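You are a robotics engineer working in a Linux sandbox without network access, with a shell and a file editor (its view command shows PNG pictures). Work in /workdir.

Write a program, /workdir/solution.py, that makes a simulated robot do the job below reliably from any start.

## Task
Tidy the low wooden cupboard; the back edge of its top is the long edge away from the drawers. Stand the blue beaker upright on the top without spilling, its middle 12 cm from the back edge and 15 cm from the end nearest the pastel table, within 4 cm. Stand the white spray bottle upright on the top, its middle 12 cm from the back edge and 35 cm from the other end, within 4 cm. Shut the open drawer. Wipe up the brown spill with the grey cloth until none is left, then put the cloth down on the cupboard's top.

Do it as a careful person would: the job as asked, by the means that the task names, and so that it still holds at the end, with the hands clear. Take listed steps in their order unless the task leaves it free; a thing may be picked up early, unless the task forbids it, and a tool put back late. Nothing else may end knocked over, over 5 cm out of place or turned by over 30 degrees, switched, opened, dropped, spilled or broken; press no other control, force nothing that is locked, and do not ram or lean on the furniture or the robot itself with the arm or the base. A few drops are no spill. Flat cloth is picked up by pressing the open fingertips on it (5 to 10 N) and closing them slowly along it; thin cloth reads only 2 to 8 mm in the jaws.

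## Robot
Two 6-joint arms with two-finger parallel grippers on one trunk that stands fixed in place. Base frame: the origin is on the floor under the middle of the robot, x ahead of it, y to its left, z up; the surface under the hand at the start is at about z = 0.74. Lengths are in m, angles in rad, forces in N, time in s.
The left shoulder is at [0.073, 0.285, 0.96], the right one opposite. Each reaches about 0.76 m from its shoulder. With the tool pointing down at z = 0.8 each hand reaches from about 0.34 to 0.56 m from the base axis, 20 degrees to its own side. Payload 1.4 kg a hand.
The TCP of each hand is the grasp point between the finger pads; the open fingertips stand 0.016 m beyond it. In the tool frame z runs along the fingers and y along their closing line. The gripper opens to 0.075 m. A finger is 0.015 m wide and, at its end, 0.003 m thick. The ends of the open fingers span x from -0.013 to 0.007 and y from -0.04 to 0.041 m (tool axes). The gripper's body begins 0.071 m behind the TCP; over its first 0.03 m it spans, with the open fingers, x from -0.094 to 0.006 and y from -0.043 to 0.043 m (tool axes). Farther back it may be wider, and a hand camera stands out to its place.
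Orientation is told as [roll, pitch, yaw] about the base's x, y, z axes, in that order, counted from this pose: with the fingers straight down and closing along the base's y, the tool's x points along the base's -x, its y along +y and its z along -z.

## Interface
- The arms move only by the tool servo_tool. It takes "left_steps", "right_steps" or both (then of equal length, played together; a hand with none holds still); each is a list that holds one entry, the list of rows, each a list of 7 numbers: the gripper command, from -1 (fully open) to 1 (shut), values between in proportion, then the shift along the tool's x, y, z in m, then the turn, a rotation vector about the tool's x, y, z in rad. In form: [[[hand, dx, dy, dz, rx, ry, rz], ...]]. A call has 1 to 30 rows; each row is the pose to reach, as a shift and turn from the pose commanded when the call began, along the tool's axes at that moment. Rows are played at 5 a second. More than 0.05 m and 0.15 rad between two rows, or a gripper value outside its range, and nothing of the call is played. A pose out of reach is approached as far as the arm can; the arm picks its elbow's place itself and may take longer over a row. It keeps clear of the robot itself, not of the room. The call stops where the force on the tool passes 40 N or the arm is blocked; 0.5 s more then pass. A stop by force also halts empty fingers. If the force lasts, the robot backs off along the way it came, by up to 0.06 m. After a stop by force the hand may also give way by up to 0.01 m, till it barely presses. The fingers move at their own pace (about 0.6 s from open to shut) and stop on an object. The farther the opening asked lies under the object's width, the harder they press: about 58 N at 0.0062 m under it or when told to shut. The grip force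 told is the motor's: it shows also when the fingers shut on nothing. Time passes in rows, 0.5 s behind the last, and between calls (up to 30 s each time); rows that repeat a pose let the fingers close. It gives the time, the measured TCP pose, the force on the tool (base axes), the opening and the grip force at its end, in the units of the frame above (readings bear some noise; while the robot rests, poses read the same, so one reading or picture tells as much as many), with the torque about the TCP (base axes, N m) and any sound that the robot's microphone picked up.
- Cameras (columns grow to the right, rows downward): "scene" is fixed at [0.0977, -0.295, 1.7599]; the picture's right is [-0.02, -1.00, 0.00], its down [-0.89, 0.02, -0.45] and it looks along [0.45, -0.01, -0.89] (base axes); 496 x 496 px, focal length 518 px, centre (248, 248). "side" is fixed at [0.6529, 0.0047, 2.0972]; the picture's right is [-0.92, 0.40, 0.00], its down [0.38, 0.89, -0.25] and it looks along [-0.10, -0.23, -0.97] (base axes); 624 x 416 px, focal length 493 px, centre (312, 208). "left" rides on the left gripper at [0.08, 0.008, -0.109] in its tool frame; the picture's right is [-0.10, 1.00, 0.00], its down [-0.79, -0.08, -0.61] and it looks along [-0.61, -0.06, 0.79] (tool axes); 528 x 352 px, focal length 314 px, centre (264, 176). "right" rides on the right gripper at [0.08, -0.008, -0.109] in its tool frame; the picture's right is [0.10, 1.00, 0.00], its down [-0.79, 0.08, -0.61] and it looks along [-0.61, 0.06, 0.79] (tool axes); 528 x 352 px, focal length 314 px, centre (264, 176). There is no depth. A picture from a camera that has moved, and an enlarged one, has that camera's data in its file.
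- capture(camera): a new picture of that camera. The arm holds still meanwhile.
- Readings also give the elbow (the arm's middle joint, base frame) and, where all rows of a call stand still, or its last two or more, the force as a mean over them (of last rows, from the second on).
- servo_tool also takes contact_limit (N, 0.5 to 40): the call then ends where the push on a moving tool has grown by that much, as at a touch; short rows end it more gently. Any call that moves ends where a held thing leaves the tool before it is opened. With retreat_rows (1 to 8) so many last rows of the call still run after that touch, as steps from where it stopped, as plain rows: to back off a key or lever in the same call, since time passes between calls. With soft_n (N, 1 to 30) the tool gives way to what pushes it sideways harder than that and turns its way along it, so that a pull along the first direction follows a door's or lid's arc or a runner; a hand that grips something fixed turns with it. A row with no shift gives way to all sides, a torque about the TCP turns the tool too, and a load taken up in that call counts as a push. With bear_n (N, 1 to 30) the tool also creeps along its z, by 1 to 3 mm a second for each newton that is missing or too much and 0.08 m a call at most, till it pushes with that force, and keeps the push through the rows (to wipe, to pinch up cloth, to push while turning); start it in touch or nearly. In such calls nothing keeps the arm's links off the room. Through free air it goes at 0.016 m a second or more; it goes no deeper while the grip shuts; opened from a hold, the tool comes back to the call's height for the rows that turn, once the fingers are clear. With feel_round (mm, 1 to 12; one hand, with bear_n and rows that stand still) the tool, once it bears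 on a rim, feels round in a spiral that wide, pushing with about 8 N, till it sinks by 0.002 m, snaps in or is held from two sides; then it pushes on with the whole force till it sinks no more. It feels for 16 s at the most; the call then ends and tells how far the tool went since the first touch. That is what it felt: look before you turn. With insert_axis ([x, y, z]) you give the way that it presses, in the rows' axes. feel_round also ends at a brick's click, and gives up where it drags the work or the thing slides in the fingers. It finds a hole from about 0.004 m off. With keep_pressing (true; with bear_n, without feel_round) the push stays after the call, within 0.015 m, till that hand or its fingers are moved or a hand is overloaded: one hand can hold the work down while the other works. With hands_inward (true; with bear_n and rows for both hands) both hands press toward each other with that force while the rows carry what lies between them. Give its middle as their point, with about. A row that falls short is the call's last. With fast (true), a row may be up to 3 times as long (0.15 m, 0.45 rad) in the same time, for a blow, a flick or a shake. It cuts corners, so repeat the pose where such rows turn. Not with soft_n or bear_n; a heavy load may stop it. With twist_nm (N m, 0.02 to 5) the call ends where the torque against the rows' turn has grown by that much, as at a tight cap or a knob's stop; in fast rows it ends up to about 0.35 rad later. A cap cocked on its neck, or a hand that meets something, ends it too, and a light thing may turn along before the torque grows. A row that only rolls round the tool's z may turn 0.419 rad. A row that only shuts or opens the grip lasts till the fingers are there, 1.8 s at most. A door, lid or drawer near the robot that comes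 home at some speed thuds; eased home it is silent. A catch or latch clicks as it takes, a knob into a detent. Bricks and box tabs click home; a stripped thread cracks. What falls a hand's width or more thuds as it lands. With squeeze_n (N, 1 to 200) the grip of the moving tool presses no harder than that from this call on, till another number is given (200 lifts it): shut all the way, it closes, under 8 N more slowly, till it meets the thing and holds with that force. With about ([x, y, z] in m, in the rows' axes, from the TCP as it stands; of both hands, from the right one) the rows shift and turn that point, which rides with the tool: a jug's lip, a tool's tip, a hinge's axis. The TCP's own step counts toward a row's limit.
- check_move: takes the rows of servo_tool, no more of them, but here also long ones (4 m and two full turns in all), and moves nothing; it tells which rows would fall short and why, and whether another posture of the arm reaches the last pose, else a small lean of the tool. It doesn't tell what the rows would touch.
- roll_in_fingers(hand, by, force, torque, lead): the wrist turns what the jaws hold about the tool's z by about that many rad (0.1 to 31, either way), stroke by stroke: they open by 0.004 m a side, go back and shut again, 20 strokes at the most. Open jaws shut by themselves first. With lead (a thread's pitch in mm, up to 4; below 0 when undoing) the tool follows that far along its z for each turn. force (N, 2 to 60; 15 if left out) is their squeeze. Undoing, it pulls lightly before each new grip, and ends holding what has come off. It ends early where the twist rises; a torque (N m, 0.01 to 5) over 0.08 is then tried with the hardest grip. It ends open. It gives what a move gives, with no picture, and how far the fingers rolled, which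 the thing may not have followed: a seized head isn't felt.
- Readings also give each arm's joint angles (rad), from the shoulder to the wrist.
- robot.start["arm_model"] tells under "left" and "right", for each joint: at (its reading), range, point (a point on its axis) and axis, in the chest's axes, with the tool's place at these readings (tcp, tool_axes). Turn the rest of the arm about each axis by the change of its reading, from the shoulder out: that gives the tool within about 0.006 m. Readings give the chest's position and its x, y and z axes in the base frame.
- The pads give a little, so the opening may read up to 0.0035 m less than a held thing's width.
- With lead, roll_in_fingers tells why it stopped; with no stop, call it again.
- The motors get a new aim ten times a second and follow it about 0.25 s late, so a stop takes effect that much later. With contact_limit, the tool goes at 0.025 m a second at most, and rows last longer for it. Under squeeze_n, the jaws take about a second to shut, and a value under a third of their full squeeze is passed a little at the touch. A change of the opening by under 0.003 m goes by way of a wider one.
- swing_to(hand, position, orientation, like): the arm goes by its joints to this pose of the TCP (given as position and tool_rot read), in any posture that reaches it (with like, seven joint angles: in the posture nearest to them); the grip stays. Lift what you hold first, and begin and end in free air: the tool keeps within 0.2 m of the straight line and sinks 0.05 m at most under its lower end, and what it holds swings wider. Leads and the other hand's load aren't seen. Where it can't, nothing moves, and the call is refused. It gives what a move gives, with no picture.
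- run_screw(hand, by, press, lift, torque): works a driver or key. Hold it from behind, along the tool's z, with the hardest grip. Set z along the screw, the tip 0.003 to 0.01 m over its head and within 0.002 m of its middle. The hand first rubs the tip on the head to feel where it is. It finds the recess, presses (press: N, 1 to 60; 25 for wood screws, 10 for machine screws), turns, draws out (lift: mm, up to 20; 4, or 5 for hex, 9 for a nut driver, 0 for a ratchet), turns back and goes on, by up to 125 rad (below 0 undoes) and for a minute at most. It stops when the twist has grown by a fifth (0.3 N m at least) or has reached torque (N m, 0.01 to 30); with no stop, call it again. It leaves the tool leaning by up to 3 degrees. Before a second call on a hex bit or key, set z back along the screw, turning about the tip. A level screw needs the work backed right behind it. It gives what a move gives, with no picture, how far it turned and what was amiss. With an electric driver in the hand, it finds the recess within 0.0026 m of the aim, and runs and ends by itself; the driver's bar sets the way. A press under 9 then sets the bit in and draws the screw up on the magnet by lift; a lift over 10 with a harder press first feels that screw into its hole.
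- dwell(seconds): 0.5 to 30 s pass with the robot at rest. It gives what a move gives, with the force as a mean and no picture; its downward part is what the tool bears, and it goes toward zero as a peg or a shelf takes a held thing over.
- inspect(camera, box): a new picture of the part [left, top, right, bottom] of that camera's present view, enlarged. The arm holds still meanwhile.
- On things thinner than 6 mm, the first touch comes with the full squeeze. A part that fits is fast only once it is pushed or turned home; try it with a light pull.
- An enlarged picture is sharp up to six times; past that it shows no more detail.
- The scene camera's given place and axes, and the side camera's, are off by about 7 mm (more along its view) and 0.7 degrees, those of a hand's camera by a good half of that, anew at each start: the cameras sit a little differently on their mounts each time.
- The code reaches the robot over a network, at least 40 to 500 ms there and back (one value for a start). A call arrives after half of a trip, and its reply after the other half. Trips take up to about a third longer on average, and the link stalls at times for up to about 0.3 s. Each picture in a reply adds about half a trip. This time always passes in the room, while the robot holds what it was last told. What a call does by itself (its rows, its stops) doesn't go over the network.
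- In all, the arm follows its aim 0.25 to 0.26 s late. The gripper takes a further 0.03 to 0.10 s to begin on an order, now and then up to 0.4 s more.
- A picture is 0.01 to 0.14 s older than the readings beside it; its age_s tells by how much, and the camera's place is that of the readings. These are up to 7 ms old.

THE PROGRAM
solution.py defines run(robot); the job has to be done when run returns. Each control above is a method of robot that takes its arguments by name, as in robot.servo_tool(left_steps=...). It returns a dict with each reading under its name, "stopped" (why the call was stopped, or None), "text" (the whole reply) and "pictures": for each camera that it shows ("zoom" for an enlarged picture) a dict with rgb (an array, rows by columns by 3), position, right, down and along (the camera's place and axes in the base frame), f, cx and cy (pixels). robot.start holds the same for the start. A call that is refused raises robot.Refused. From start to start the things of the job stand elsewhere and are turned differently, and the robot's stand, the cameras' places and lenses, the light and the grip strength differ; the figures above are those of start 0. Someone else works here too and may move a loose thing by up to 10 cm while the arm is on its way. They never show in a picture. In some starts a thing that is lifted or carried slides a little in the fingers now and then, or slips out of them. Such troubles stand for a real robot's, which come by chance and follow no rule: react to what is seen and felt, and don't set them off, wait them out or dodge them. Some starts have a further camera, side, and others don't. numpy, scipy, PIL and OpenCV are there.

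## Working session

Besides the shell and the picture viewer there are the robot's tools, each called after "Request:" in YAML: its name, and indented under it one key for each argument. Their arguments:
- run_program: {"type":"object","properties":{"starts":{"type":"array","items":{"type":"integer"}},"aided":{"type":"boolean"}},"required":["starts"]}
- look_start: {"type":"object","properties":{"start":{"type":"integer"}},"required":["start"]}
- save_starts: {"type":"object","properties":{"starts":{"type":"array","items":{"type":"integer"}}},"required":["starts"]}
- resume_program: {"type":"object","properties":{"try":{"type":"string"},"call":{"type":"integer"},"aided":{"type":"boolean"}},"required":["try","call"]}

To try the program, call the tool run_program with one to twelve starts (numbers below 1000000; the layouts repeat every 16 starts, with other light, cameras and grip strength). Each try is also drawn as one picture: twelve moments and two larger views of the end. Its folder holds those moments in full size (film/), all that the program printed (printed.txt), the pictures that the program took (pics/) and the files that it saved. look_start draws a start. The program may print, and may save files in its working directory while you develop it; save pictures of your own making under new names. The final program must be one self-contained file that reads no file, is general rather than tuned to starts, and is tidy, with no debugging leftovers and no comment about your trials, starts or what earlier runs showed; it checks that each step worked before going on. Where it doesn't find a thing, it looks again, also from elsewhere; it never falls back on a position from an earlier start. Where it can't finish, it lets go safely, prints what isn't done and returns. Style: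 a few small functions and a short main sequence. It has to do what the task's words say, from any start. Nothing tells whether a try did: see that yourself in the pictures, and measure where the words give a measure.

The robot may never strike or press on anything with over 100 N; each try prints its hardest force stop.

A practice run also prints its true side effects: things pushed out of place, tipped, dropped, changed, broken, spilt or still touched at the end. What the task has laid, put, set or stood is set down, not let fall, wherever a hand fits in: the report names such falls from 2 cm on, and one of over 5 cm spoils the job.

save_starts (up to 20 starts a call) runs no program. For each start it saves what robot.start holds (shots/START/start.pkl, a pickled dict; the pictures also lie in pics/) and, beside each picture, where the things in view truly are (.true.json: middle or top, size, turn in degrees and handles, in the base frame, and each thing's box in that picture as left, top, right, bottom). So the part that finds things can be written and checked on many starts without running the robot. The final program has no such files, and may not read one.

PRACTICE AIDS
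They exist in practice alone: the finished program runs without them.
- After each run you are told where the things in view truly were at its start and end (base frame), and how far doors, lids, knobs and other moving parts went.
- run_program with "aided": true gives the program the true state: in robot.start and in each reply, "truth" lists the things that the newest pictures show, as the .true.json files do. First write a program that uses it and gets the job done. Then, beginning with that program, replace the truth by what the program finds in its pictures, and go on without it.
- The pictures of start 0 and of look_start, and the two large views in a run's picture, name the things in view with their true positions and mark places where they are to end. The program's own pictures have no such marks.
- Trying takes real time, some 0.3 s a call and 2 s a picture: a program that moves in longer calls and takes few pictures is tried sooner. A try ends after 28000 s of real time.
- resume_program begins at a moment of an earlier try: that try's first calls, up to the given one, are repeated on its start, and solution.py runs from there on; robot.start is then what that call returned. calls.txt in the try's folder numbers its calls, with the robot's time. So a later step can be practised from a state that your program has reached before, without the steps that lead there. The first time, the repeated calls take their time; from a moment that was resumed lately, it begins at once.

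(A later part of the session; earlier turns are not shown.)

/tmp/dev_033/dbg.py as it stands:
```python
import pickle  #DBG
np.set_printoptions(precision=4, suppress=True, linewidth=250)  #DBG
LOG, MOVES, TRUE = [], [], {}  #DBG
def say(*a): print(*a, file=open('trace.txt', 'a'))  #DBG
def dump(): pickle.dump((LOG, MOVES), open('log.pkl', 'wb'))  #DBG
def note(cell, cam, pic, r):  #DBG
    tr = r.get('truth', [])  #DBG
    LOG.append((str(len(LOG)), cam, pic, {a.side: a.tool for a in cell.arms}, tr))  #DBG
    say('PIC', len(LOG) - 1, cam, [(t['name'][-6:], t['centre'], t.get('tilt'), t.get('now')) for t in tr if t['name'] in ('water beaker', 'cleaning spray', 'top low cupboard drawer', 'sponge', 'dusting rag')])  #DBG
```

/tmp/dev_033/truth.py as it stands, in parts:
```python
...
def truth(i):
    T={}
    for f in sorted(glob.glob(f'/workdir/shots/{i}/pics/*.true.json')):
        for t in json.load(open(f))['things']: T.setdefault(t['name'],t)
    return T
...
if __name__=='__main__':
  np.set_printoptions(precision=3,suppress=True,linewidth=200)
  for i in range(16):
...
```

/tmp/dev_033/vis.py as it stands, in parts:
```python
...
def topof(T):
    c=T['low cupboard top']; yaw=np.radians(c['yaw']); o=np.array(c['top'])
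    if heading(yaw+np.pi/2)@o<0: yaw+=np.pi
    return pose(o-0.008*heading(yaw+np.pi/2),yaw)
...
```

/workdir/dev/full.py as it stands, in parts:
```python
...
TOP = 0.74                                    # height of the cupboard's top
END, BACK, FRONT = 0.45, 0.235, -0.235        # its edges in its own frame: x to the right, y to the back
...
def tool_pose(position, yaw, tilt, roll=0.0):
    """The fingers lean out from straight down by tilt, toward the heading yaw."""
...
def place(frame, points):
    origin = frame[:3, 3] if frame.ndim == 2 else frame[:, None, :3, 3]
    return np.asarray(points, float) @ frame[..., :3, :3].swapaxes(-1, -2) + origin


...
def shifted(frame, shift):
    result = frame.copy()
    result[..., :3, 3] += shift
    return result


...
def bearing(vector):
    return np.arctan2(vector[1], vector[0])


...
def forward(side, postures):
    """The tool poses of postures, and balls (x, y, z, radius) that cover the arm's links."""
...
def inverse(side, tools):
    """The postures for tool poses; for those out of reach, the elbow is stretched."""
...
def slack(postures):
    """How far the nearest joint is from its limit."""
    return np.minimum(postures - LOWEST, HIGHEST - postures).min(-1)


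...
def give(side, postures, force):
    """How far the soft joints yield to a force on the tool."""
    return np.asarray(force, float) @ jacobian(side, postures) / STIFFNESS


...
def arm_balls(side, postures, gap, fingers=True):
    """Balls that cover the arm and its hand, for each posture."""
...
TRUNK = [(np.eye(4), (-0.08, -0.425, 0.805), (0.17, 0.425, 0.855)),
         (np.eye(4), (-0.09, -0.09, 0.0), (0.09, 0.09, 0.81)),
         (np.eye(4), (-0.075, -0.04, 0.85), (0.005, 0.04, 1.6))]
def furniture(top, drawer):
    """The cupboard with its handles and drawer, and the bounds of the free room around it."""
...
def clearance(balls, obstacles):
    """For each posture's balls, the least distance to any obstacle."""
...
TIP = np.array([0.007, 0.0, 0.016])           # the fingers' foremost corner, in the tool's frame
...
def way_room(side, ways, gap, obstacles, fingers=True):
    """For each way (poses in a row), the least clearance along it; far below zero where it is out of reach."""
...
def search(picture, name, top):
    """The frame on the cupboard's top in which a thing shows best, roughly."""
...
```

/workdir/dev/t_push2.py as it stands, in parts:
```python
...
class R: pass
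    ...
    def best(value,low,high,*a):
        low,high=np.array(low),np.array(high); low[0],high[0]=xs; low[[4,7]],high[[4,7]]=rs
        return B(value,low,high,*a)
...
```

View /workdir/runs/033_start50/film.png

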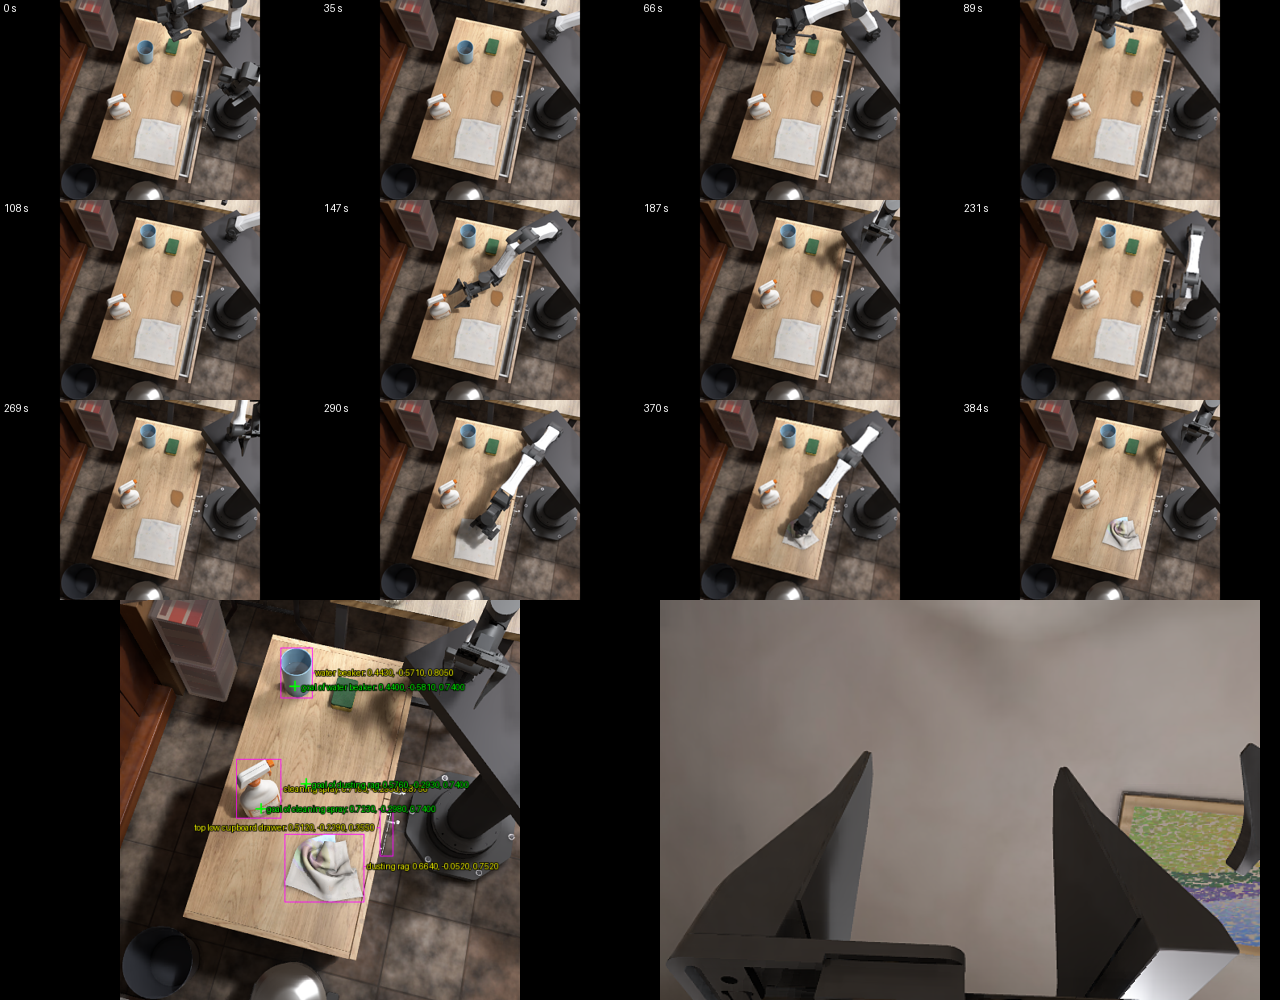

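```bash
cd /workdir/dev; export OMP_NUM_THREADS=1; cat > t_push3.py <<'E'
import sys,time,os,pickle
exec(open('full.py').read()); exec(open('dbg.py').read())
from truth import truth
src=open('vis.py').read(); exec(src[src.index('np.set_print'):])
top=topof(truth(2)); inward=top[:3,1]; gaps=0.1*np.array([1,1,.5,0])+[.06,0,0,0]
names=['plate','column','mast','body','handles','drawer','dhandle','w1','w2','w3']
def show(side,p):
    p=np.array([p])
    for gap in gaps:
        yaw, tilt, roll = (p[:, 5:] + gap / gaps[0] * (p[:, 2:5] - p[:, 5:])).T
        tip = place(top, np.column_stack([p[:, 0], np.full(len(p), FRONT - gap), p[:, 1] - TOP]))
        tool = tool_pose(tip, bearing(inward) + yaw, tilt, roll); tool=shifted(tool, -TIP[2] * tool[:, :3, 2])
        q=inverse(side,tool); b=arm_balls(side,q,0,False)[0]
        res=[]
        for n,o in zip(names,TRUNK+furniture(top,min(gap,.1))):
            c=[clearance(x[None],[o]) for x in b]
            if min(c)<0.045: res.append(f'{n}:{min(c)*1000:.0f}(ball {np.argmin(c)})')
        print('  ',round(gap,2),q[0].round(2),*res)
for side,p in (('right',[0.1216,0.4327,-0.6713,0.3032,-2.5,-0.4336,0.6034,-2.5]),('right',[0.167,0.46,-0.957,0.3,-2.544,-0.559,0.747,-2.81]),('right',[-0.127,0.46,1.005,0.615,-0.416,0.612,0.824,-0.766]),('left',[-0.149,0.46,-0.42,0.877,0.955,-0.426,0.915,0.939])):
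    print(side,p); show(side,p)
E
python t_push3.py; cd ../runs; grep -n "STEP shut" -A30 033_start67/trace.txt | cut -c1-250; ls -d *start2 *start3 *start18 *start19 *start34 *start35
```

```text
right [0.1216, 0.4327, -0.6713, 0.3032, -2.5, -0.4336, 0.6034, -2.5]
   0.16 [ 1.07  1.77  1.3   0.32 -0.17  0.05] plate:8(ball 2)
   0.1 [ 0.96  1.82  1.25  0.37 -0.3  -0.13] plate:14(ball 2) drawer:6(ball 28)
   0.05 [ 0.86  1.86  1.2   0.38 -0.42 -0.28] plate:21(ball 1) handles:14(ball 16) drawer:9(ball 28)
   0.0 [ 0.76  1.9   1.17  0.34 -0.55 -0.44] plate:22(ball 1) body:9(ball 16) handles:5(ball 19) drawer:14(ball 28)
right [0.167, 0.46, -0.957, 0.3, -2.544, -0.559, 0.747, -2.81]
   0.16 [ 1.04  1.63  1.61  0.18 -0.11  0.25] plate:17(ball 6) column:43(ball 13)
   0.1 [ 0.94  1.72  1.45  0.37 -0.26 -0.05] plate:35(ball 2) drawer:17(ball 29)
   0.05 [ 0.88  1.81  1.33  0.45 -0.42 -0.28] plate:29(ball 1) handles:26(ball 19) drawer:22(ball 29)
   0.0 [ 0.81  1.89  1.25  0.47 -0.6  -0.51] plate:19(ball 1) body:18(ball 16) handles:17(ball 19) drawer:29(ball 28)
right [-0.127, 0.46, 1.005, 0.615, -0.416, 0.612, 0.824, -0.766]
   0.16 [ 1.    1.78  0.99 -0.1  -0.42  0.26] plate:14(ball 2)
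   0.1 [ 0.91  1.79  1.02 -0.18 -0.5   0.16] plate:25(ball 2) drawer:29(ball 28)
   0.05 [ 0.84  1.83  0.97 -0.2  -0.57  0.08] plate:27(ball 1) handles:19(ball 16) drawer:31(ball 28)
   0.0 [ 0.77  1.9   0.85 -0.18 -0.64 -0.01] plate:21(ball 1) body:13(ball 22) handles:14(ball 16) drawer:33(ball 28)
left [-0.149, 0.46, -0.42, 0.877, 0.955, -0.426, 0.915, 0.939]
   0.16 [-0.37  1.79  1.77 -1.1  -0.61  1.57]
   0.1 [-0.44  1.79  1.57 -0.95 -0.57  1.5 ] plate:45(ball 0) drawer:38(ball 25)
   0.05 [-0.48  1.82  1.35 -0.79 -0.55  1.45] plate:40(ball 0) drawer:38(ball 25)
   0.0 [-0.51  1.9   1.06 -0.6  -0.54  1.41] plate:29(ball 0) body:25(ball 25) handles:32(ball 30) drawer:38(ball 25)
131:STEP shut the drawer
132-PIC 27 scene []
133-drawer edge 0.5315089 0.106
134-PIC 28 scene []
135-spot beaker 0.32 [ 0.3089  0.1079 -0.    ]
136-spot bottle 0.25 [-0.1006  0.1171  0.    ]
137-spot sponge 0.33 [ 0.3089 -0.0339  0.    ]
138-plan push left -0.0364 [-0.1278  0.46    0.0478  0.8149 -1.2055  0.1992  0.8676 -1.2629] hard [1325. 1677. 2335. 3925.] elbow [1.8  1.61 1.41 1.13] slack [0.17 0.18 0.16 0.09] bend [0.57 0.59 0.6  0.59] room [0.041, 0.04, 0.036, 0.027]
139-plan push right -0.0018 [ 0.1566  0.4477 -0.8089  0.3    -2.3398 -0.5152  0.6546 -2.4587] hard [285. 363. 477. 652.] elbow [1.53 1.44 1.36 1.3 ] slack [0.29 0.23 0.18 0.12] bend [0.39 0.34 0.31 0.27] room [0.009, 0.009, 0.012, 0.008]
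140-    r 30 t 330.3 [0.4168, 0.102, 0.6994] err [245. 220. 246.] F [-4.2, -5.5, 2.6] gap 0.0 q [0.8  1.08 1.42 0.09 0.12 0.1 ] lag [  8. -21.  40. -10. -13.  -0.]   
141-    r 15 t 334.4 [0.1739, -0.1053, 0.4593] err [ 2. 12.  6.] F [0.4, 0.8, 1.1] gap 0.0 q [ 1.07  1.68  1.55  0.16 -0.12  0.33] lag [  5. -31.  15. -12.  18.   0.]   
142-    r 1 t 335.7 [0.1738, -0.1055, 0.4593] err [ 2. 12.  6.] F [1.8, 0.4, 1.7] gap 0.0 q [ 1.07  1.68  1.55  0.16 -0.12  0.33] lag [  5. -31.  15. -12.  18.   0.]   
143-    r 1 t 336.9 [0.1737, -0.1055, 0.4593] err [ 2. 12.  6.] F [0.6, 0.6, 1.2] gap 0.0 q [ 1.07  1.68  1.55  0.16 -0.12  0.33] lag [  9. -57.  27. -22.  32.   0.]   
144-    r 1 t 338.2 [0.1737, -0.1055, 0.4593] err [ 2. 12.  6.] F [1.0, 0.5, 0.1] gap 0.0 q [ 1.07  1.68  1.55  0.16 -0.12  0.33] lag [ 14. -82.  40. -32.  47.   0.]   
145-    r 1 t 339.4 [0.1737, -0.1056, 0.4593] err [ 2. 12.  6.] F [0.0, 0.1, 1.2] gap 0.0 q [ 1.07  1.68  1.55  0.16 -0.12  0.33] lag [  18. -107.   52.  -42.   61.    0.]   
146-    r 1 t 340.7 [0.1773, -0.1102, 0.4593] err [ 0. 13.  6.] F [-1.7, -1.4, 2.6] gap 0.0 q [ 1.06  1.68  1.54  0.17 -0.14  0.3 ] lag [  25. -109.   54.  -40.   64.    9.]   
147-    r 1 t 342.0 [0.1815, -0.1123, 0.4589] err [ 1. 13.  6.] F [-1.7, -0.9, 3.9] gap 0.0 q [ 1.05  1.69  1.52  0.19 -0.15  0.29] lag [  23. -106.   46.  -34.   62.    7.]   
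148-    r 1 t 343.2 [0.1835, -0.1158, 0.4591] err [ 1. 12.  6.] F [-1.5, 0.2, 1.1] gap 0.0 q [ 1.04  1.69  1.53  0.18 -0.16  0.27] lag [  24. -110.   58.  -45.   62.   11.]   
149-    r 3 t 344.9 [0.1902, -0.1298, 0.4591] err [5. 1. 6.] F [-0.4, -0.4, 2.2] gap 0.0 q [ 1.03  1.7   1.52  0.21 -0.21  0.24] lag [  26. -103.   51.  -45.   67.    7.]   
150-    r 2 t 346.3 [0.2024, -0.1401, 0.4594] err [5. 2. 7.] F [-0.7, -0.2, 2.7] gap 0.0 q [ 1.    1.72  1.5   0.23 -0.24  0.18] lag [  24. -104.   53.  -44.   66.    5.]   
151-    r 2 t 347.8 [0.2123, -0.1488, 0.4592] err [4. 4. 7.] F [-1.4, -1.0, 4.8] gap 0.0 q [ 0.97  1.74  1.46  0.26 -0.28  0.12] lag [  30. -102.   46.  -35.   70.   13.]   
152-    r 2 t 349.3 [0.2201, -0.156, 0.4579] err [1. 7. 6.] F [-3.0, 0.2, 4.6] gap 0.0 q [ 0.95  1.76  1.43  0.29 -0.3   0.07] lag [ 40. -97.  41. -27.  84.  25.]   
153-    r 1 t 350.6 [0.2208, -0.1561, 0.4571] err [-4. 13.  5.] F [-4.1, 5.4, 0.0] gap 0.0 q [ 0.94  1.76  1.42  0.3  -0.29  0.05] lag [  46. -102.   39.  -23.  118.   35.]   
154-    r 3 t 352.2 [0.2213, -0.1568, 0.4569] err [-7. 15.  5.] F [-7.0, 7.8, 0.3] gap 0.0 q [ 0.94  1.76  1.41  0.31 -0.29  0.04] lag [  59. -103.   34.  -24.  178.   52.]   
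155-    r 2 t 353.6 [0.2214, -0.1576, 0.4571] err [-7. 14.  5.] F [-8.1, 8.9, 1.9] gap 0.0 q [ 0.94  1.76  1.41  0.31 -0.29  0.04] lag [  67. -105.   35.  -31.  222.   61.]   
156-    r 2 t 355.1 [0.2209, -0.1592, 0.4573] err [-7. 12.  5.] F [-9.8, 10.0, 2.6] gap 0.0 q [ 0.94  1.76  1.42  0.3  -0.29  0.03] lag [  73. -107.   40.  -43.  267.   71.]   
157-    r 2 t 356.6 [0.222, -0.1585, 0.4571] err [-6. 13.  5.] F [-11.2, 8.9, 3.2] gap 0.0 q [ 0.94  1.77  1.41  0.31 -0.3   0.03] lag [  81. -108.   27.  -41.  310.   81.]   
158-    r 2 t 358.1 [0.2236, -0.1601, 0.4569] err [-4. 11.  5.] F [-12.5, 10.3, 3.8] gap 0.0 q [ 0.93  1.77  1.41  0.31 -0.3   0.02] lag [  83. -108.   25.  -48.  353.   87.]   
159-    r 3 t 359.9 [0.2315, -0.1691, 0.4569] err [1. 5. 5.] F [-10.8, 9.7, 1.8] gap 0.0 q [ 0.92  1.78  1.4   0.31 -0.35 -0.  ] lag [  83. -104.   25.  -58.  362.   88.]   
160-    r 2 t 361.3 [0.2399, -0.1752, 0.4564] err [1. 7. 5.] F [-11.5, 10.7, 2.0] gap 0.0 q [ 0.9   1.79  1.38  0.32 -0.38 -0.04] lag [  87. -101.   26.  -50.  361.   91.]   
161-    r 1 t 362.6 [0.2446, -0.1799, 0.4563] err [-0.  8.  5.] F [-12.4, 9.2, 2.1] gap 0.0 q [ 0.88  1.8   1.38  0.32 -0.39 -0.07] lag [  88. -101.   31.  -43.  364.   93.]   
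002_start3
004_start18
004_start2
024_start2
025_start2
028_start3
031_start2
032_start19
034_start2
035_start2
036_start2ls: cannot access '*start34': No such file or directory
ls: cannot access '*start35': No such file or directory
```

```bash
cd /workdir/runs; for d in 024_start2 025_start2 028_start3 031_start2 032_start19 034_start2 035_start2 036_start2; do echo == $d; f=$d/trace.txt; [ -f $f ] || f=$d/printed.txt; grep -n "plan push" $f | cut -c1-260; grep -c "leant" $f; grep -n "click" $f | cut -c1-250; done; grep -h "plan push" 0[23]*/trace.txt 0[23]*/printed.txt | awk '$4>-0.02' | grep -o "hard \[[^]]*\]" | sort | uniq | awk '{print $NF}' | sort -n | tail -5
```

```text
== 024_start2
0
== 025_start2
0
== 028_start3
0
== 031_start2
85:plan push left -0.0102 [-0.1521  0.4599 -0.2926  0.8396  1.0639 -0.3336  0.8248  1.1147] hard [1445. 2155. 3392. 6038.] elbow [1.79 1.58 1.34 0.99] slack [0.19 0.21 0.19 0.1 ]
86:plan push right 0.0061 [-0.1356  0.4573  0.8769  0.6939 -0.1251  0.5861  0.8953 -0.7517] hard [258. 397. 511. 593.] elbow [1.11 1.11 1.05 0.92] slack [0.25 0.23 0.18 0.1 ]
0
108:    r 3 t 184.0 [0.469, -0.0304, 0.4733] err [ 2. -6.  1.] F [-18.5, 6.5, 9.8] gap 0.0001 q [ 0.79  1.86  0.98 -0.28 -0.69  0.07] lag [ 98.  -8.   5.  12. 229.  66.]   ['heard: click']
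== 032_start19
97:plan push left -0.0039 [-0.1873  0.46   -0.1425  0.8254  1.0805 -0.2534  0.9258  1.1609] hard [1296. 1792. 2457. 3695.] elbow [1.84 1.64 1.45 1.2 ] slack [0.18 0.19 0.16 0.1 ]
98:plan push right -0.003 [ 0.1563  0.4524 -0.8179  0.3721 -2.2533 -0.3627  0.6956 -2.5   ] hard [284. 378. 523. 784.] elbow [1.45 1.38 1.36 1.38] slack [0.29 0.23 0.18 0.14]
0
128:    r 2 t 223.0 [0.2901, -0.2222, 0.4578] err [-5. 10. -1.] F [-16.7, 17.8, 1.3] gap 0.0 q [ 0.81  1.86  1.39  0.19 -0.62 -0.46] lag [ 61. -24. -25.  48. 255.  54.]   ['heard: click']
== 034_start2
0
== 035_start2
117:plan push left -0.0364 [-0.1454  0.46   -0.4871  0.8587  1.0036 -0.3989  0.8788  1.0385] hard [1482. 2015. 2991. 5403.] elbow [1.76 1.56 1.32 0.99] slack [0.22 0.21 0.18 0.08] bend [0.49 0.52 0.53 0.54] room [0.047, 0.037, 0.038, 0.024]
118:plan push right -0.0016 [ 0.1211  0.4309 -0.6184  0.3013 -2.3481 -0.4364  0.6391 -2.4208] hard [295. 381. 491. 641.] elbow [1.43 1.36 1.3  1.23] slack [0.27 0.22 0.16 0.11] bend [0.39 0.34 0.3  0.27] room [0.006, 0.005, 0.009, 0.006]
0
148:    r 1 t 271.2 [0.301, -0.1931, 0.4554] err [ 2. 12.  8.] F [-14.3, 10.1, 1.5] gap 0.0003 q [ 0.79  1.86  1.23  0.35 -0.55 -0.28] lag [ 42. -80. -77. 150. 330. 147.]   ['heard: click']
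== 036_start2
127:plan push left -0.037 [-0.1636  0.46   -0.3852  0.8281  1.0303 -0.397   0.8739  1.0171] hard [1535. 2124. 3082. 5059.] elbow [1.77 1.55 1.3  0.95] slack [0.23 0.22 0.18 0.08] bend [0.52 0.53 0.53 0.53] room [0.048, 0.038, 0.038, 0.024]
128:plan push right -0.0014 [ 0.1192  0.4306 -0.6358  0.3367 -2.3781 -0.4212  0.6206 -2.4301] hard [296. 380. 491. 644.] elbow [1.36 1.32 1.29 1.26] slack [0.24 0.2  0.16 0.12] bend [0.39 0.34 0.3  0.27] room [0.005, 0.005, 0.009, 0.006]
165:plan push left -0.0476 [-0.1185  0.46    0.3601  0.8177 -1.0068  0.3333  0.8351 -1.0923] hard [2783. 5293. 6119. 7211.] elbow [1.46 1.14 1.07 0.99] slack [0.19 0.11 0.09 0.07] bend [0.63 0.62 0.62 0.62] room [0.039, 0.026, 0.024, 0.023]
166:plan push right 0.0049 [ 0.1602  0.443  -0.3967  0.471  -2.3512 -0.3754  0.7262 -2.4535] hard [564. 794. 841. 891.] elbow [1.6  1.44 1.42 1.39] slack [0.24 0.14 0.12 0.1 ] bend [0.33 0.27 0.26 0.25] room [0.026, 0.021, 0.02, 0.02]
0
179:    r 1 t 348.3 [0.2633, -0.2261, 0.4547] err [-6.  5.  3.] F [-11.7, 11.3, 4.8] gap 0.0 q [ 0.84  1.85  1.45  0.17 -0.57 -0.34] lag [ 20. -19. -11.  19. 187.  45.]   ['heard: click']
3695.]
5078.]
6038.]
6794.]
7587.]
```

```bash
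cd /workdir/runs; for f in 03[0-9]*/trace.txt 02[6-9]*/trace.txt 02[6-9]*/printed.txt; do [ -f $f ] || continue; python - $f <<'E'
import sys,re
L=open(sys.argv[1]).read().split('\n')
for i,l in enumerate(L):
    if l.startswith('plan push right'):
        side=L[i+1].split()[0]; pl=L[i-1] if side=='l' else l
        h=re.search(r'hard \[([^]]*)\]',pl)
        if h and float(h.group(1).split()[-1])>1000:
            print(sys.argv[1],pl[:220]); 
            for m in L[i+1:i+45]:
                if not m.startswith('   '): break
                print(m[:215])
E
done | head -120
```

```text
(no output)
```

```bash
cd /workdir/runs; ls -d 02[4-9]* 03[0-2]* | tr '\n' ' '; echo; grep -n "blocked" 02[4-9]*/*.txt 03*/*.txt | cut -c1-260; grep -H "plan push" 02[4-9]*/*.txt 030*/*.txt | cut -c1-200 | awk '$4>-0.3' | head -60
```

```text
024_start1 024_start2 024_start4 025_start0 025_start1 025_start10 025_start2 025_start4 025_start8 026_start0 026_start1 026_start4 026_start8 027_start0 028_start0 028_start1 028_start20 028_start3 028_start5 029_start0 029_start1 030_start0 030_start1 031_start10 031_start11 031_start14 031_start2 031_start4 031_start6 031_start7 031_start9 032_start17 032_start19 032_start21 032_start23 032_start24 032_start26 032_start28 032_start29 032_start30 032_start31 032_start36 032_start6 
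026_start0/trace.txt:22:    l 5 t 35.3 [0.3986, 0.0228, 0.4606] err [-8. 13. -8.] F [-0.6, -0.1, -0.6] gap 0.0 q [-0.67  1.79  1.58 -0.93 -0.3   1.5 ] lag [ 12.  72.  91. 241.  27. -42.]  stopped in row 5 (left hand): the arm was blocked (hand on something out
026_start0/trace.txt:23:force 12 went -0.0027 tip [-0.194  -0.0961  0.4489] F [ 0.495  -0.3536 -0.6   ] stopped in row 5 (left hand): the arm was blocked (hand on something outside); the commanded pose is now the measured one {'time': 35.3, 'stops so far': '2,
026_start0/trace.txt:24:    l 23 t 41.0 [0.3993, 0.0233, 0.4595] err [-8. 13. -9.] F [-0.4, 1.3, 0.7] gap 0.0 q [-0.67  1.78  1.57 -0.9  -0.29  1.51] lag [ 12.  85. 100. 327.  40. -48.]  stopped in row 23 (left hand): the arm was blocked (hand on something out
026_start0/trace.txt:25:force 15 went 0.0001 tip [-0.195  -0.0962  0.4476] F [-0.6364 -1.2021  0.7   ] stopped in row 23 (left hand): the arm was blocked (hand on something outside); the commanded pose is now the measured one {'time': 41.0, 'stops so far': '3,
026_start0/trace.txt:26:    l 27 t 47.6 [0.4005, 0.0232, 0.4605] err [-6. 13. -8.] F [-0.1, -1.0, -0.1] gap 0.0 q [-0.67  1.78  1.57 -0.88 -0.28  1.51] lag [ 13.  94. 114. 397.  48. -56.]  stopped in row 27 (left hand): the arm was blocked (hand on something o
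026_start0/trace.txt:27:force 18 went 0.0009 tip [-0.1958 -0.0954  0.4485] F [ 0.7778  0.6364 -0.1   ] stopped in row 27 (left hand): the arm was blocked (hand on something outside); the commanded pose is now the measured one {'time': 47.6, 'stops so far': '4,
026_start0/trace.txt:28:    l 30 t 54.8 [0.4017, 0.0239, 0.4609] err [-5. 14. -7.] F [0.9, -0.9, -1.0] gap 0.0 q [-0.67  1.78  1.57 -0.88 -0.28  1.51] lag [ 14. 109. 128. 435.  60. -66.]  stopped in row 30 (left hand): the arm was blocked (hand on something ou
026_start0/trace.txt:29:force 21 went 0.0004 tip [-0.1973 -0.095   0.4489] F [ 0.      1.2728 -1.    ] stopped in row 30 (left hand): the arm was blocked (hand on something outside); the commanded pose is now the measured one {'time': 54.8, 'stops so far': '5,
026_start0/trace.txt:30:    l 30 t 61.9 [0.4011, 0.0249, 0.4611] err [-6. 15. -7.] F [0.9, -0.3, 1.9] gap 0.0 q [-0.67  1.77  1.58 -0.87 -0.27  1.51] lag [ 14. 105. 131. 445.  60. -66.]  stopped in row 30 (left hand): the arm was blocked (hand on something out
026_start0/trace.txt:31:force 24 went -0.0011 tip [-0.1976 -0.0963  0.449 ] F [-0.4243  0.8485  1.9   ] stopped in row 30 (left hand): the arm was blocked (hand on something outside); the commanded pose is now the measured one {'time': 61.9, 'stops so far': '6
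026_start0/trace.txt:32:    l 30 t 69.1 [0.4031, 0.0252, 0.4648] err [-4. 15. -3.] F [0.6, -0.2, -0.8] gap 0.0 q [-0.67  1.76  1.59 -0.89 -0.27  1.51] lag [ 16. 102. 140. 418.  57. -67.]  stopped in row 30 (left hand): the arm was blocked (hand on something ou
026_start0/trace.txt:33:force 27 went 0.0012 tip [-0.1993 -0.0949  0.4528] F [-0.2828  0.5657 -0.8   ] stopped in row 30 (left hand): the arm was blocked (hand on something outside); the commanded pose is now the measured one {'time': 69.1, 'stops so far': '7,
027_start0/trace.txt:11:    l 18 t 33.2 [0.3922, 0.0283, 0.4684] err [-4.  5. -6.] F [0.2, 0.4, 0.0] gap 0.0 q [-0.73  1.8   1.64 -1.07 -0.14  1.44] lag [  8.  76.  62. 237.  33. -42.]  stopped in row 18 (left hand): the arm was blocked (hand on something outs
027_start0/trace.txt:12:f 12 mean [-0.5091 -8.3156 -4.99  ] stopped in row 18 (left hand): the arm was blocked (hand on something outside); the commanded pose is now the measured one
027_start0/trace.txt:14:    l 18 t 38.2 [0.3957, 0.0255, 0.4703] err [ 4. -3.  2.] F [-0.4, 0.0, -1.4] gap 0.0 q [-0.73  1.8   1.63 -1.07 -0.14  1.45] lag [ 10.  95.  79. 291.  34. -44.]  stopped in row 18 (left hand): the arm was blocked (hand on something ou
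027_start0/trace.txt:15:f 16 mean [ -1.8738 -13.8381  -2.04  ] stopped in row 18 (left hand): the arm was blocked (hand on something outside); the commanded pose is now the measured one
027_start0/trace.txt:17:    l 18 t 43.2 [0.3966, 0.0259, 0.4693] err [ 1.  0. -1.] F [-3.4, 1.9, 6.8] gap 0.0 q [-0.73  1.79  1.63 -1.03 -0.14  1.45] lag [ 11. 113. 104. 391.  49. -60.]  stopped in row 18 (left hand): the arm was blocked (hand on something out
027_start0/trace.txt:18:f 20 mean [ -1.294  -13.5552  -8.63  ] stopped in row 18 (left hand): the arm was blocked (hand on something outside); the commanded pose is now the measured one
027_start0/trace.txt:20:    l 18 t 47.5 [0.3974, 0.0252, 0.4752] err [ 1. -1.  6.] F [-2.9, 3.4, 6.7] gap 0.0 q [-0.73  1.77  1.65 -1.03 -0.14  1.46] lag [ 16. 124. 155. 433.  49. -68.]  stopped in row 15 (left hand): the arm was blocked (hand on something out
027_start0/trace.txt:21:f 24 mean [0. 0. 0.] stopped in row 15 (left hand): the arm was blocked (hand on something outside); the commanded pose is now the measured one
027_start0/trace.txt:35:    l 18 t 83.6 [0.331, -0.0294, 0.4651] err [-4.  4. -5.] F [-0.4, -0.1, -0.1] gap 0.0 q [-0.76  1.79  1.61 -0.98 -0.06 -1.34] lag [  4.  56.  65. 256. -33.  41.]  stopped in row 18 (left hand): the arm was blocked (hand on something o
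027_start0/trace.txt:36:f 12 mean [ -0.7142 -10.4723  -0.23  ] stopped in row 18 (left hand): the arm was blocked (hand on something outside); the commanded pose is now the measured one
027_start0/trace.txt:38:    l 18 t 88.7 [0.3339, -0.0318, 0.4653] err [ 3. -2.  0.] F [-0.7, -0.6, -0.8] gap 0.0 q [-0.76  1.8   1.59 -0.99 -0.04 -1.34] lag [ -1.  85.  76. 301. -34.  50.]  stopped in row 18 (left hand): the arm was blocked (hand on something 
027_start0/trace.txt:39:f 16 mean [ -0.3606 -12.4239  -4.64  ] stopped in row 18 (left hand): the arm was blocked (hand on something outside); the commanded pose is now the measured one
027_start0/trace.txt:41:    l 18 t 93.7 [0.3343, -0.0321, 0.4638] err [ 0. -0. -2.] F [-0.6, 0.1, 2.1] gap 0.0 q [-0.77  1.79  1.59 -0.97 -0.03 -1.34] lag [ -5. 103. 107. 392. -42.  65.]  stopped in row 18 (left hand): the arm was blocked (hand on something ou
027_start0/trace.txt:42:f 20 mean [  0.0636 -14.8422  -4.38  ] stopped in row 18 (left hand): the arm was blocked (hand on something outside); the commanded pose is now the measured one
027_start0/trace.txt:44:    l 18 t 98.8 [0.3367, -0.0348, 0.4677] err [ 2. -3.  4.] F [-5.1, 4.5, 7.8] gap 0.0 q [-0.78  1.78  1.6  -0.99  0.   -1.34] lag [-12. 121. 144. 441. -40.  75.]  stopped in row 18 (left hand): the arm was blocked (hand on something ou
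027_start0/trace.txt:45:f 24 mean [  0.2758 -14.3189 -11.07  ] stopped in row 18 (left hand): the arm was blocked (hand on something outside); the commanded pose is now the measured one
031_start6/trace.txt:121:    r 3 t 225.1 [0.4506, -0.159, 0.4637] err [-1. 10. -6.] F [-3.5, -3.0, 5.7] gap 0.0 q [ 0.6   1.85  0.95  0.24 -0.84  0.84] lag [  80.  -53.  -99. -198.  260.   78.]  stopped in row 3 (right hand): the arm was blocked (hand on somet
031_start6/trace.txt:122:    r 21 t 230.5 [0.4443, -0.1895, 0.4664] err [ -7. -16.  -3.] F [-3.3, -1.6, 5.4] gap 0.0 q [ 0.56  1.84  1.03  0.2  -0.91  0.84] lag [  68.  -77.  -38. -261.  228.   92.]  stopped in row 21 (right hand): the arm was blocked (hand on
032_start21/trace.txt:113:    r 3 t 208.4 [0.4244, -0.174, 0.4473] err [ -5.  14. -11.] F [0.6, 0.8, -0.7] gap 0.0 q [ 0.57  1.85  1.03  0.19 -0.75  0.74] lag [  96.  -56.  -45. -176.  257.   90.]  stopped in row 3 (right hand): the arm was blocked (hand on so
032_start21/trace.txt:114:    r 19 t 213.4 [0.4215, -0.1947, 0.4445] err [ -8.  -7. -14.] F [-0.1, 0.7, 0.7] gap 0.0 q [ 0.54  1.86  1.06  0.16 -0.77  0.72] lag [  74.  -63.  -19. -239.  278.   79.]  stopped in row 19 (right hand): the arm was blocked (hand on
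032_start21/trace.txt:115:    r 19 t 218.4 [0.4186, -0.214, 0.4429] err [-11.  -6. -15.] F [0.2, 0.7, -0.6] gap 0.0 q [ 0.51  1.87  1.07  0.16 -0.8   0.71] lag [  72.  -58.  -24. -207.  287.   78.]  stopped in row 19 (right hand): the arm was blocked (hand on 
032_start29/trace.txt:115:    r 3 t 212.0 [0.4217, -0.1892, 0.4543] err [ -5.   4. -12.] F [0.3, 1.0, -0.4] gap 0.0 q [ 0.55  1.86  0.98  0.31 -0.74  0.64] lag [  81.  -50.  -42. -202.  273.   98.]  stopped in row 3 (right hand): the arm was blocked (hand on s
032_start36/trace.txt:114:    r 3 t 207.9 [0.4229, -0.1765, 0.4586] err [ -6.   8. -12.] F [1.3, 1.7, -0.8] gap 0.0002 q [ 0.54  1.84  0.95  0.38 -0.68  0.74] lag [  79.  -59.  -37. -225.  305.   80.]  stopped in row 3 (right hand): the arm was blocked (hand o
030_start0/trace.txt:plan push left -0.0065 [-0.2031  0.46   -0.2026  0.63    1.2287 -0.2378  0.8747  1.2093] hard [1434. 2055. 2989. 5078.] elbow [1.85 1.65 1.43 1.15] slack [0.3  0.26 0.2  0.11]
030_start0/trace.txt:plan push right 0.0175 [-0.1252  0.4589  0.3355  0.399  -1.1228  0.2014  0.8752 -1.2801] hard [245. 347. 458. 571.] elbow [1.13 1.17 1.16 1.1 ] slack [0.32 0.3  0.25 0.18]
030_start1/trace.txt:plan push left 0.0198 [ 0.1731  0.4537 -0.32    0.5593  1.0914 -0.2099  0.9163  1.2441] hard [325. 443. 543. 628.] elbow [1.15 1.16 1.14 1.08] slack [0.29 0.25 0.21 0.14]
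030_start1/trace.txt:plan push right -0.0226 [ 0.2322  0.46   -0.3963  0.7958  1.1893 -0.3516  0.7697  1.1647] hard [1774. 2911. 4548. 7134.] elbow [1.7  1.45 1.2  0.82] slack [0.21 0.21 0.17 0.05]
```

```bash
cd /workdir/dev; export OMP_NUM_THREADS=1; cat > t_push4.py <<'E'
import sys,time,os,pickle
exec(open('t_push3.py').read().split("for side,p in")[0])
side='right'; rng=np.random.default_rng(0)
def ways(p):
    tools = []
    for gap in gaps:
        yaw, tilt, roll = (p[:, 5:8] + gap / gaps[0] * (p[:, 2:5] - p[:, 5:8])).T
        tip = place(top, np.column_stack([p[:, 0], np.full(len(p), FRONT - gap), p[:, 1] - TOP]))
        tool = tool_pose(tip, bearing(inward) + yaw, tilt, roll)
        tools.append(shifted(tool, -TIP[2] * tool[:, :3, 2]))
    return np.stack(tools, 1)
def parts(p):
    way=ways(p)
    room = np.min([way_room(side, way[:, k:k + 1], 0, furniture(top, min(gap, .1)), fingers=False) for k, gap in enumerate(gaps)], 0)
    trunk=way_room(side,way,0,TRUNK)
    postures = inverse(side, way[:, 1:]); loaded = postures + give(side, postures, 22 * inward)
    bend = np.linalg.norm(forward(side, loaded)[0][:, :3, 2] - way[:, 1:, :3, 2].reshape(-1, 3), axis=1).reshape(len(p),-1).max(1)
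    return room,trunk,bend,slack(postures).reshape(len(p),-1).min(1),postures[:,2].reshape(len(p),-1).min(1),slack(loaded).reshape(len(p),-1).min(1)
for B,S in ((.4,.1),(.45,.1),(.45,.05),(.5,.03)):
  for xs in ((-.36,0),(0,.36)):
    def value(p):
        room,trunk,bend,sl,el,ll=parts(p)
        return np.minimum(room,.035)-2*np.maximum(.018-trunk,0)-np.maximum(bend-B,0)-np.maximum(S-sl,0)-np.maximum(.7-el,0)-np.maximum(-ll,0)- 0.003 * ((p[:, 2:5] - p[:, 5:]) ** 2).sum(1)-0.15*(p[:,1]-.44)
    w,c=best(value,(xs[0],.42,*(-1.5,.1,-3.3)*2),(xs[1],.46,*(1.5,1.5,3.3)*2),rng,600,20)
    print(B,S,round(w,4),c,[x.round(3).item() for x in parts(c[None])]); show(side,c)
E
python t_push4.py
```

```text
0.4 0.1 -0.0045 [-0.001  0.42   0.621  0.18  -0.891  0.655  0.719 -1.513] [-0.005, 0.018, 0.38, 0.1, 1.272, 0.099]
   0.16 [ 0.95  1.8   1.1   0.17 -0.16  0.22] plate:18(ball 2) drawer:38(ball 16)
   0.1 [ 0.91  1.77  1.27 -0.1  -0.33 -0.09] plate:30(ball 2) handles:36(ball 16) drawer:-2(ball 28)
   0.05 [ 0.86  1.81  1.35 -0.34 -0.46 -0.39] plate:30(ball 1) handles:3(ball 16) drawer:7(ball 28)
   0.0 [ 0.8   1.9   1.37 -0.61 -0.55 -0.73] plate:19(ball 1) body:1(ball 13) handles:-5(ball 16) drawer:16(ball 28)
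0.4 0.1 0.0262 [ 0.166  0.46  -0.278  0.1   -1.264  0.19   0.959 -1.245] [0.032, 0.019, 0.364, 0.179, 1.806, 0.161]
   0.16 [ 0.93  1.55  1.97 -0.33 -0.09  0.73] plate:19(ball 6) column:21(ball 13) drawer:43(ball 30)
   0.1 [ 0.95  1.58  1.88 -0.2  -0.41  0.6 ] plate:21(ball 6) handles:40(ball 22) drawer:34(ball 26)
   0.05 [ 0.95  1.67  1.83 -0.26 -0.68  0.48] plate:22(ball 6) handles:33(ball 30) drawer:39(ball 28)
   0.0 [ 0.92  1.82  1.81 -0.56 -0.96  0.23] plate:19(ball 2) body:32(ball 29) handles:32(ball 27) drawer:42(ball 28)
0.45 0.1 0.0085 [-0.131  0.459  1.202  0.658 -0.428  0.667  0.852 -0.697] [0.013, 0.02, 0.43, 0.101, 0.899, 0.103]
   0.16 [ 0.99  1.76  1.11 -0.31 -0.34  0.04] plate:20(ball 2)
   0.1 [ 0.9   1.78  1.11 -0.36 -0.44  0.02] plate:29(ball 2) drawer:26(ball 28)
   0.05 [ 0.84  1.83  1.05 -0.35 -0.53  0.  ] plate:28(ball 1) handles:17(ball 16) drawer:28(ball 28)
   0.0 [ 0.77  1.9   0.9  -0.28 -0.62 -0.02] plate:22(ball 1) body:13(ball 16) handles:13(ball 16) drawer:31(ball 28)
0.45 0.1 0.0249 [ 0.175  0.46  -0.465  0.102 -1.398  0.173  0.946 -1.272] [0.031, 0.018, 0.362, 0.179, 1.819, 0.161]
   0.16 [ 0.92  1.55  1.98 -0.34 -0.08  0.78] plate:18(ball 6) column:21(ball 13) drawer:41(ball 30)
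   0.1 [ 0.93  1.59  1.86 -0.15 -0.39  0.62] plate:25(ball 6) handles:43(ball 22) drawer:31(ball 26)
   0.05 [ 0.94  1.68  1.82 -0.21 -0.67  0.49] plate:25(ball 6) handles:36(ball 22) drawer:38(ball 28)
   0.0 [ 0.92  1.82  1.82 -0.56 -0.94  0.23] plate:20(ball 2) body:31(ball 29) handles:40(ball 27) drawer:42(ball 28)
0.45 0.05 0.0104 [-0.132  0.46   1.222  0.598 -0.585  0.633  0.858 -0.731] [0.015, 0.018, 0.426, 0.082, 0.844, 0.083]
   0.16 [ 0.99  1.77  1.04 -0.2  -0.3  -0.12] plate:19(ball 2)
   0.1 [ 0.91  1.79  1.07 -0.29 -0.42 -0.07] plate:28(ball 2) drawer:29(ball 28)
   0.05 [ 0.84  1.83  1.01 -0.3  -0.53 -0.04] plate:27(ball 1) handles:20(ball 16) drawer:30(ball 28)
   0.0 [ 0.77  1.92  0.84 -0.23 -0.65 -0.02] plate:18(ball 1) body:15(ball 16) handles:16(ball 16) drawer:33(ball 28)
0.45 0.05 0.0256 [ 0.172  0.46  -0.425  0.101 -1.399  0.144  0.945 -1.341] [0.032, 0.018, 0.361, 0.181, 1.782, 0.163]
   0.16 [ 0.93  1.55  1.97 -0.33 -0.09  0.74] plate:18(ball 6) column:23(ball 13) drawer:42(ball 30)
   0.1 [ 0.94  1.59  1.85 -0.14 -0.39  0.59] plate:25(ball 6) handles:40(ball 22) drawer:32(ball 26)
   0.05 [ 0.94  1.68  1.8  -0.18 -0.67  0.46] plate:27(ball 6) handles:32(ball 22) drawer:38(ball 28)
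   0.0 [ 0.92  1.82  1.78 -0.47 -0.94  0.21] plate:20(ball 2) body:32(ball 28) handles:35(ball 30) drawer:42(ball 28)
0.5 0.03 0.0102 [-0.133  0.46   1.22   0.705 -0.282  0.649  0.872 -0.718] [0.015, 0.018, 0.435, 0.083, 0.863, 0.084]
   0.16 [ 0.98  1.75  1.17 -0.41 -0.34  0.15] plate:23(ball 2)
   0.1 [ 0.9   1.78  1.14 -0.43 -0.45  0.09] plate:29(ball 2) drawer:25(ball 28)
   0.05 [ 0.84  1.83  1.05 -0.38 -0.55  0.03] plate:27(ball 1) handles:17(ball 16) drawer:28(ball 28)
   0.0 [ 0.77  1.92  0.86 -0.27 -0.65 -0.03] plate:18(ball 1) body:15(ball 16) handles:15(ball 16) drawer:32(ball 28)
0.5 0.03 0.0244 [ 0.147  0.46  -0.448  0.158 -1.746  0.136  0.789 -2.175] [0.03, 0.018, 0.354, 0.177, 1.674, 0.158]
   0.16 [ 0.99  1.56  1.8  -0.12 -0.13  0.48] plate:19(ball 6) column:27(ball 13)
   0.1 [ 0.98  1.62  1.7  -0.01 -0.36  0.12] plate:26(ball 6) drawer:31(ball 29)
   0.05 [ 0.97  1.7   1.67 -0.08 -0.57 -0.2 ] plate:28(ball 5) handles:40(ball 22) drawer:37(ball 28)
   0.0 [ 0.93  1.82  1.7  -0.37 -0.79 -0.6 ] plate:18(ball 2) body:30(ball 28) handles:31(ball 22) drawer:41(ball 28)
```

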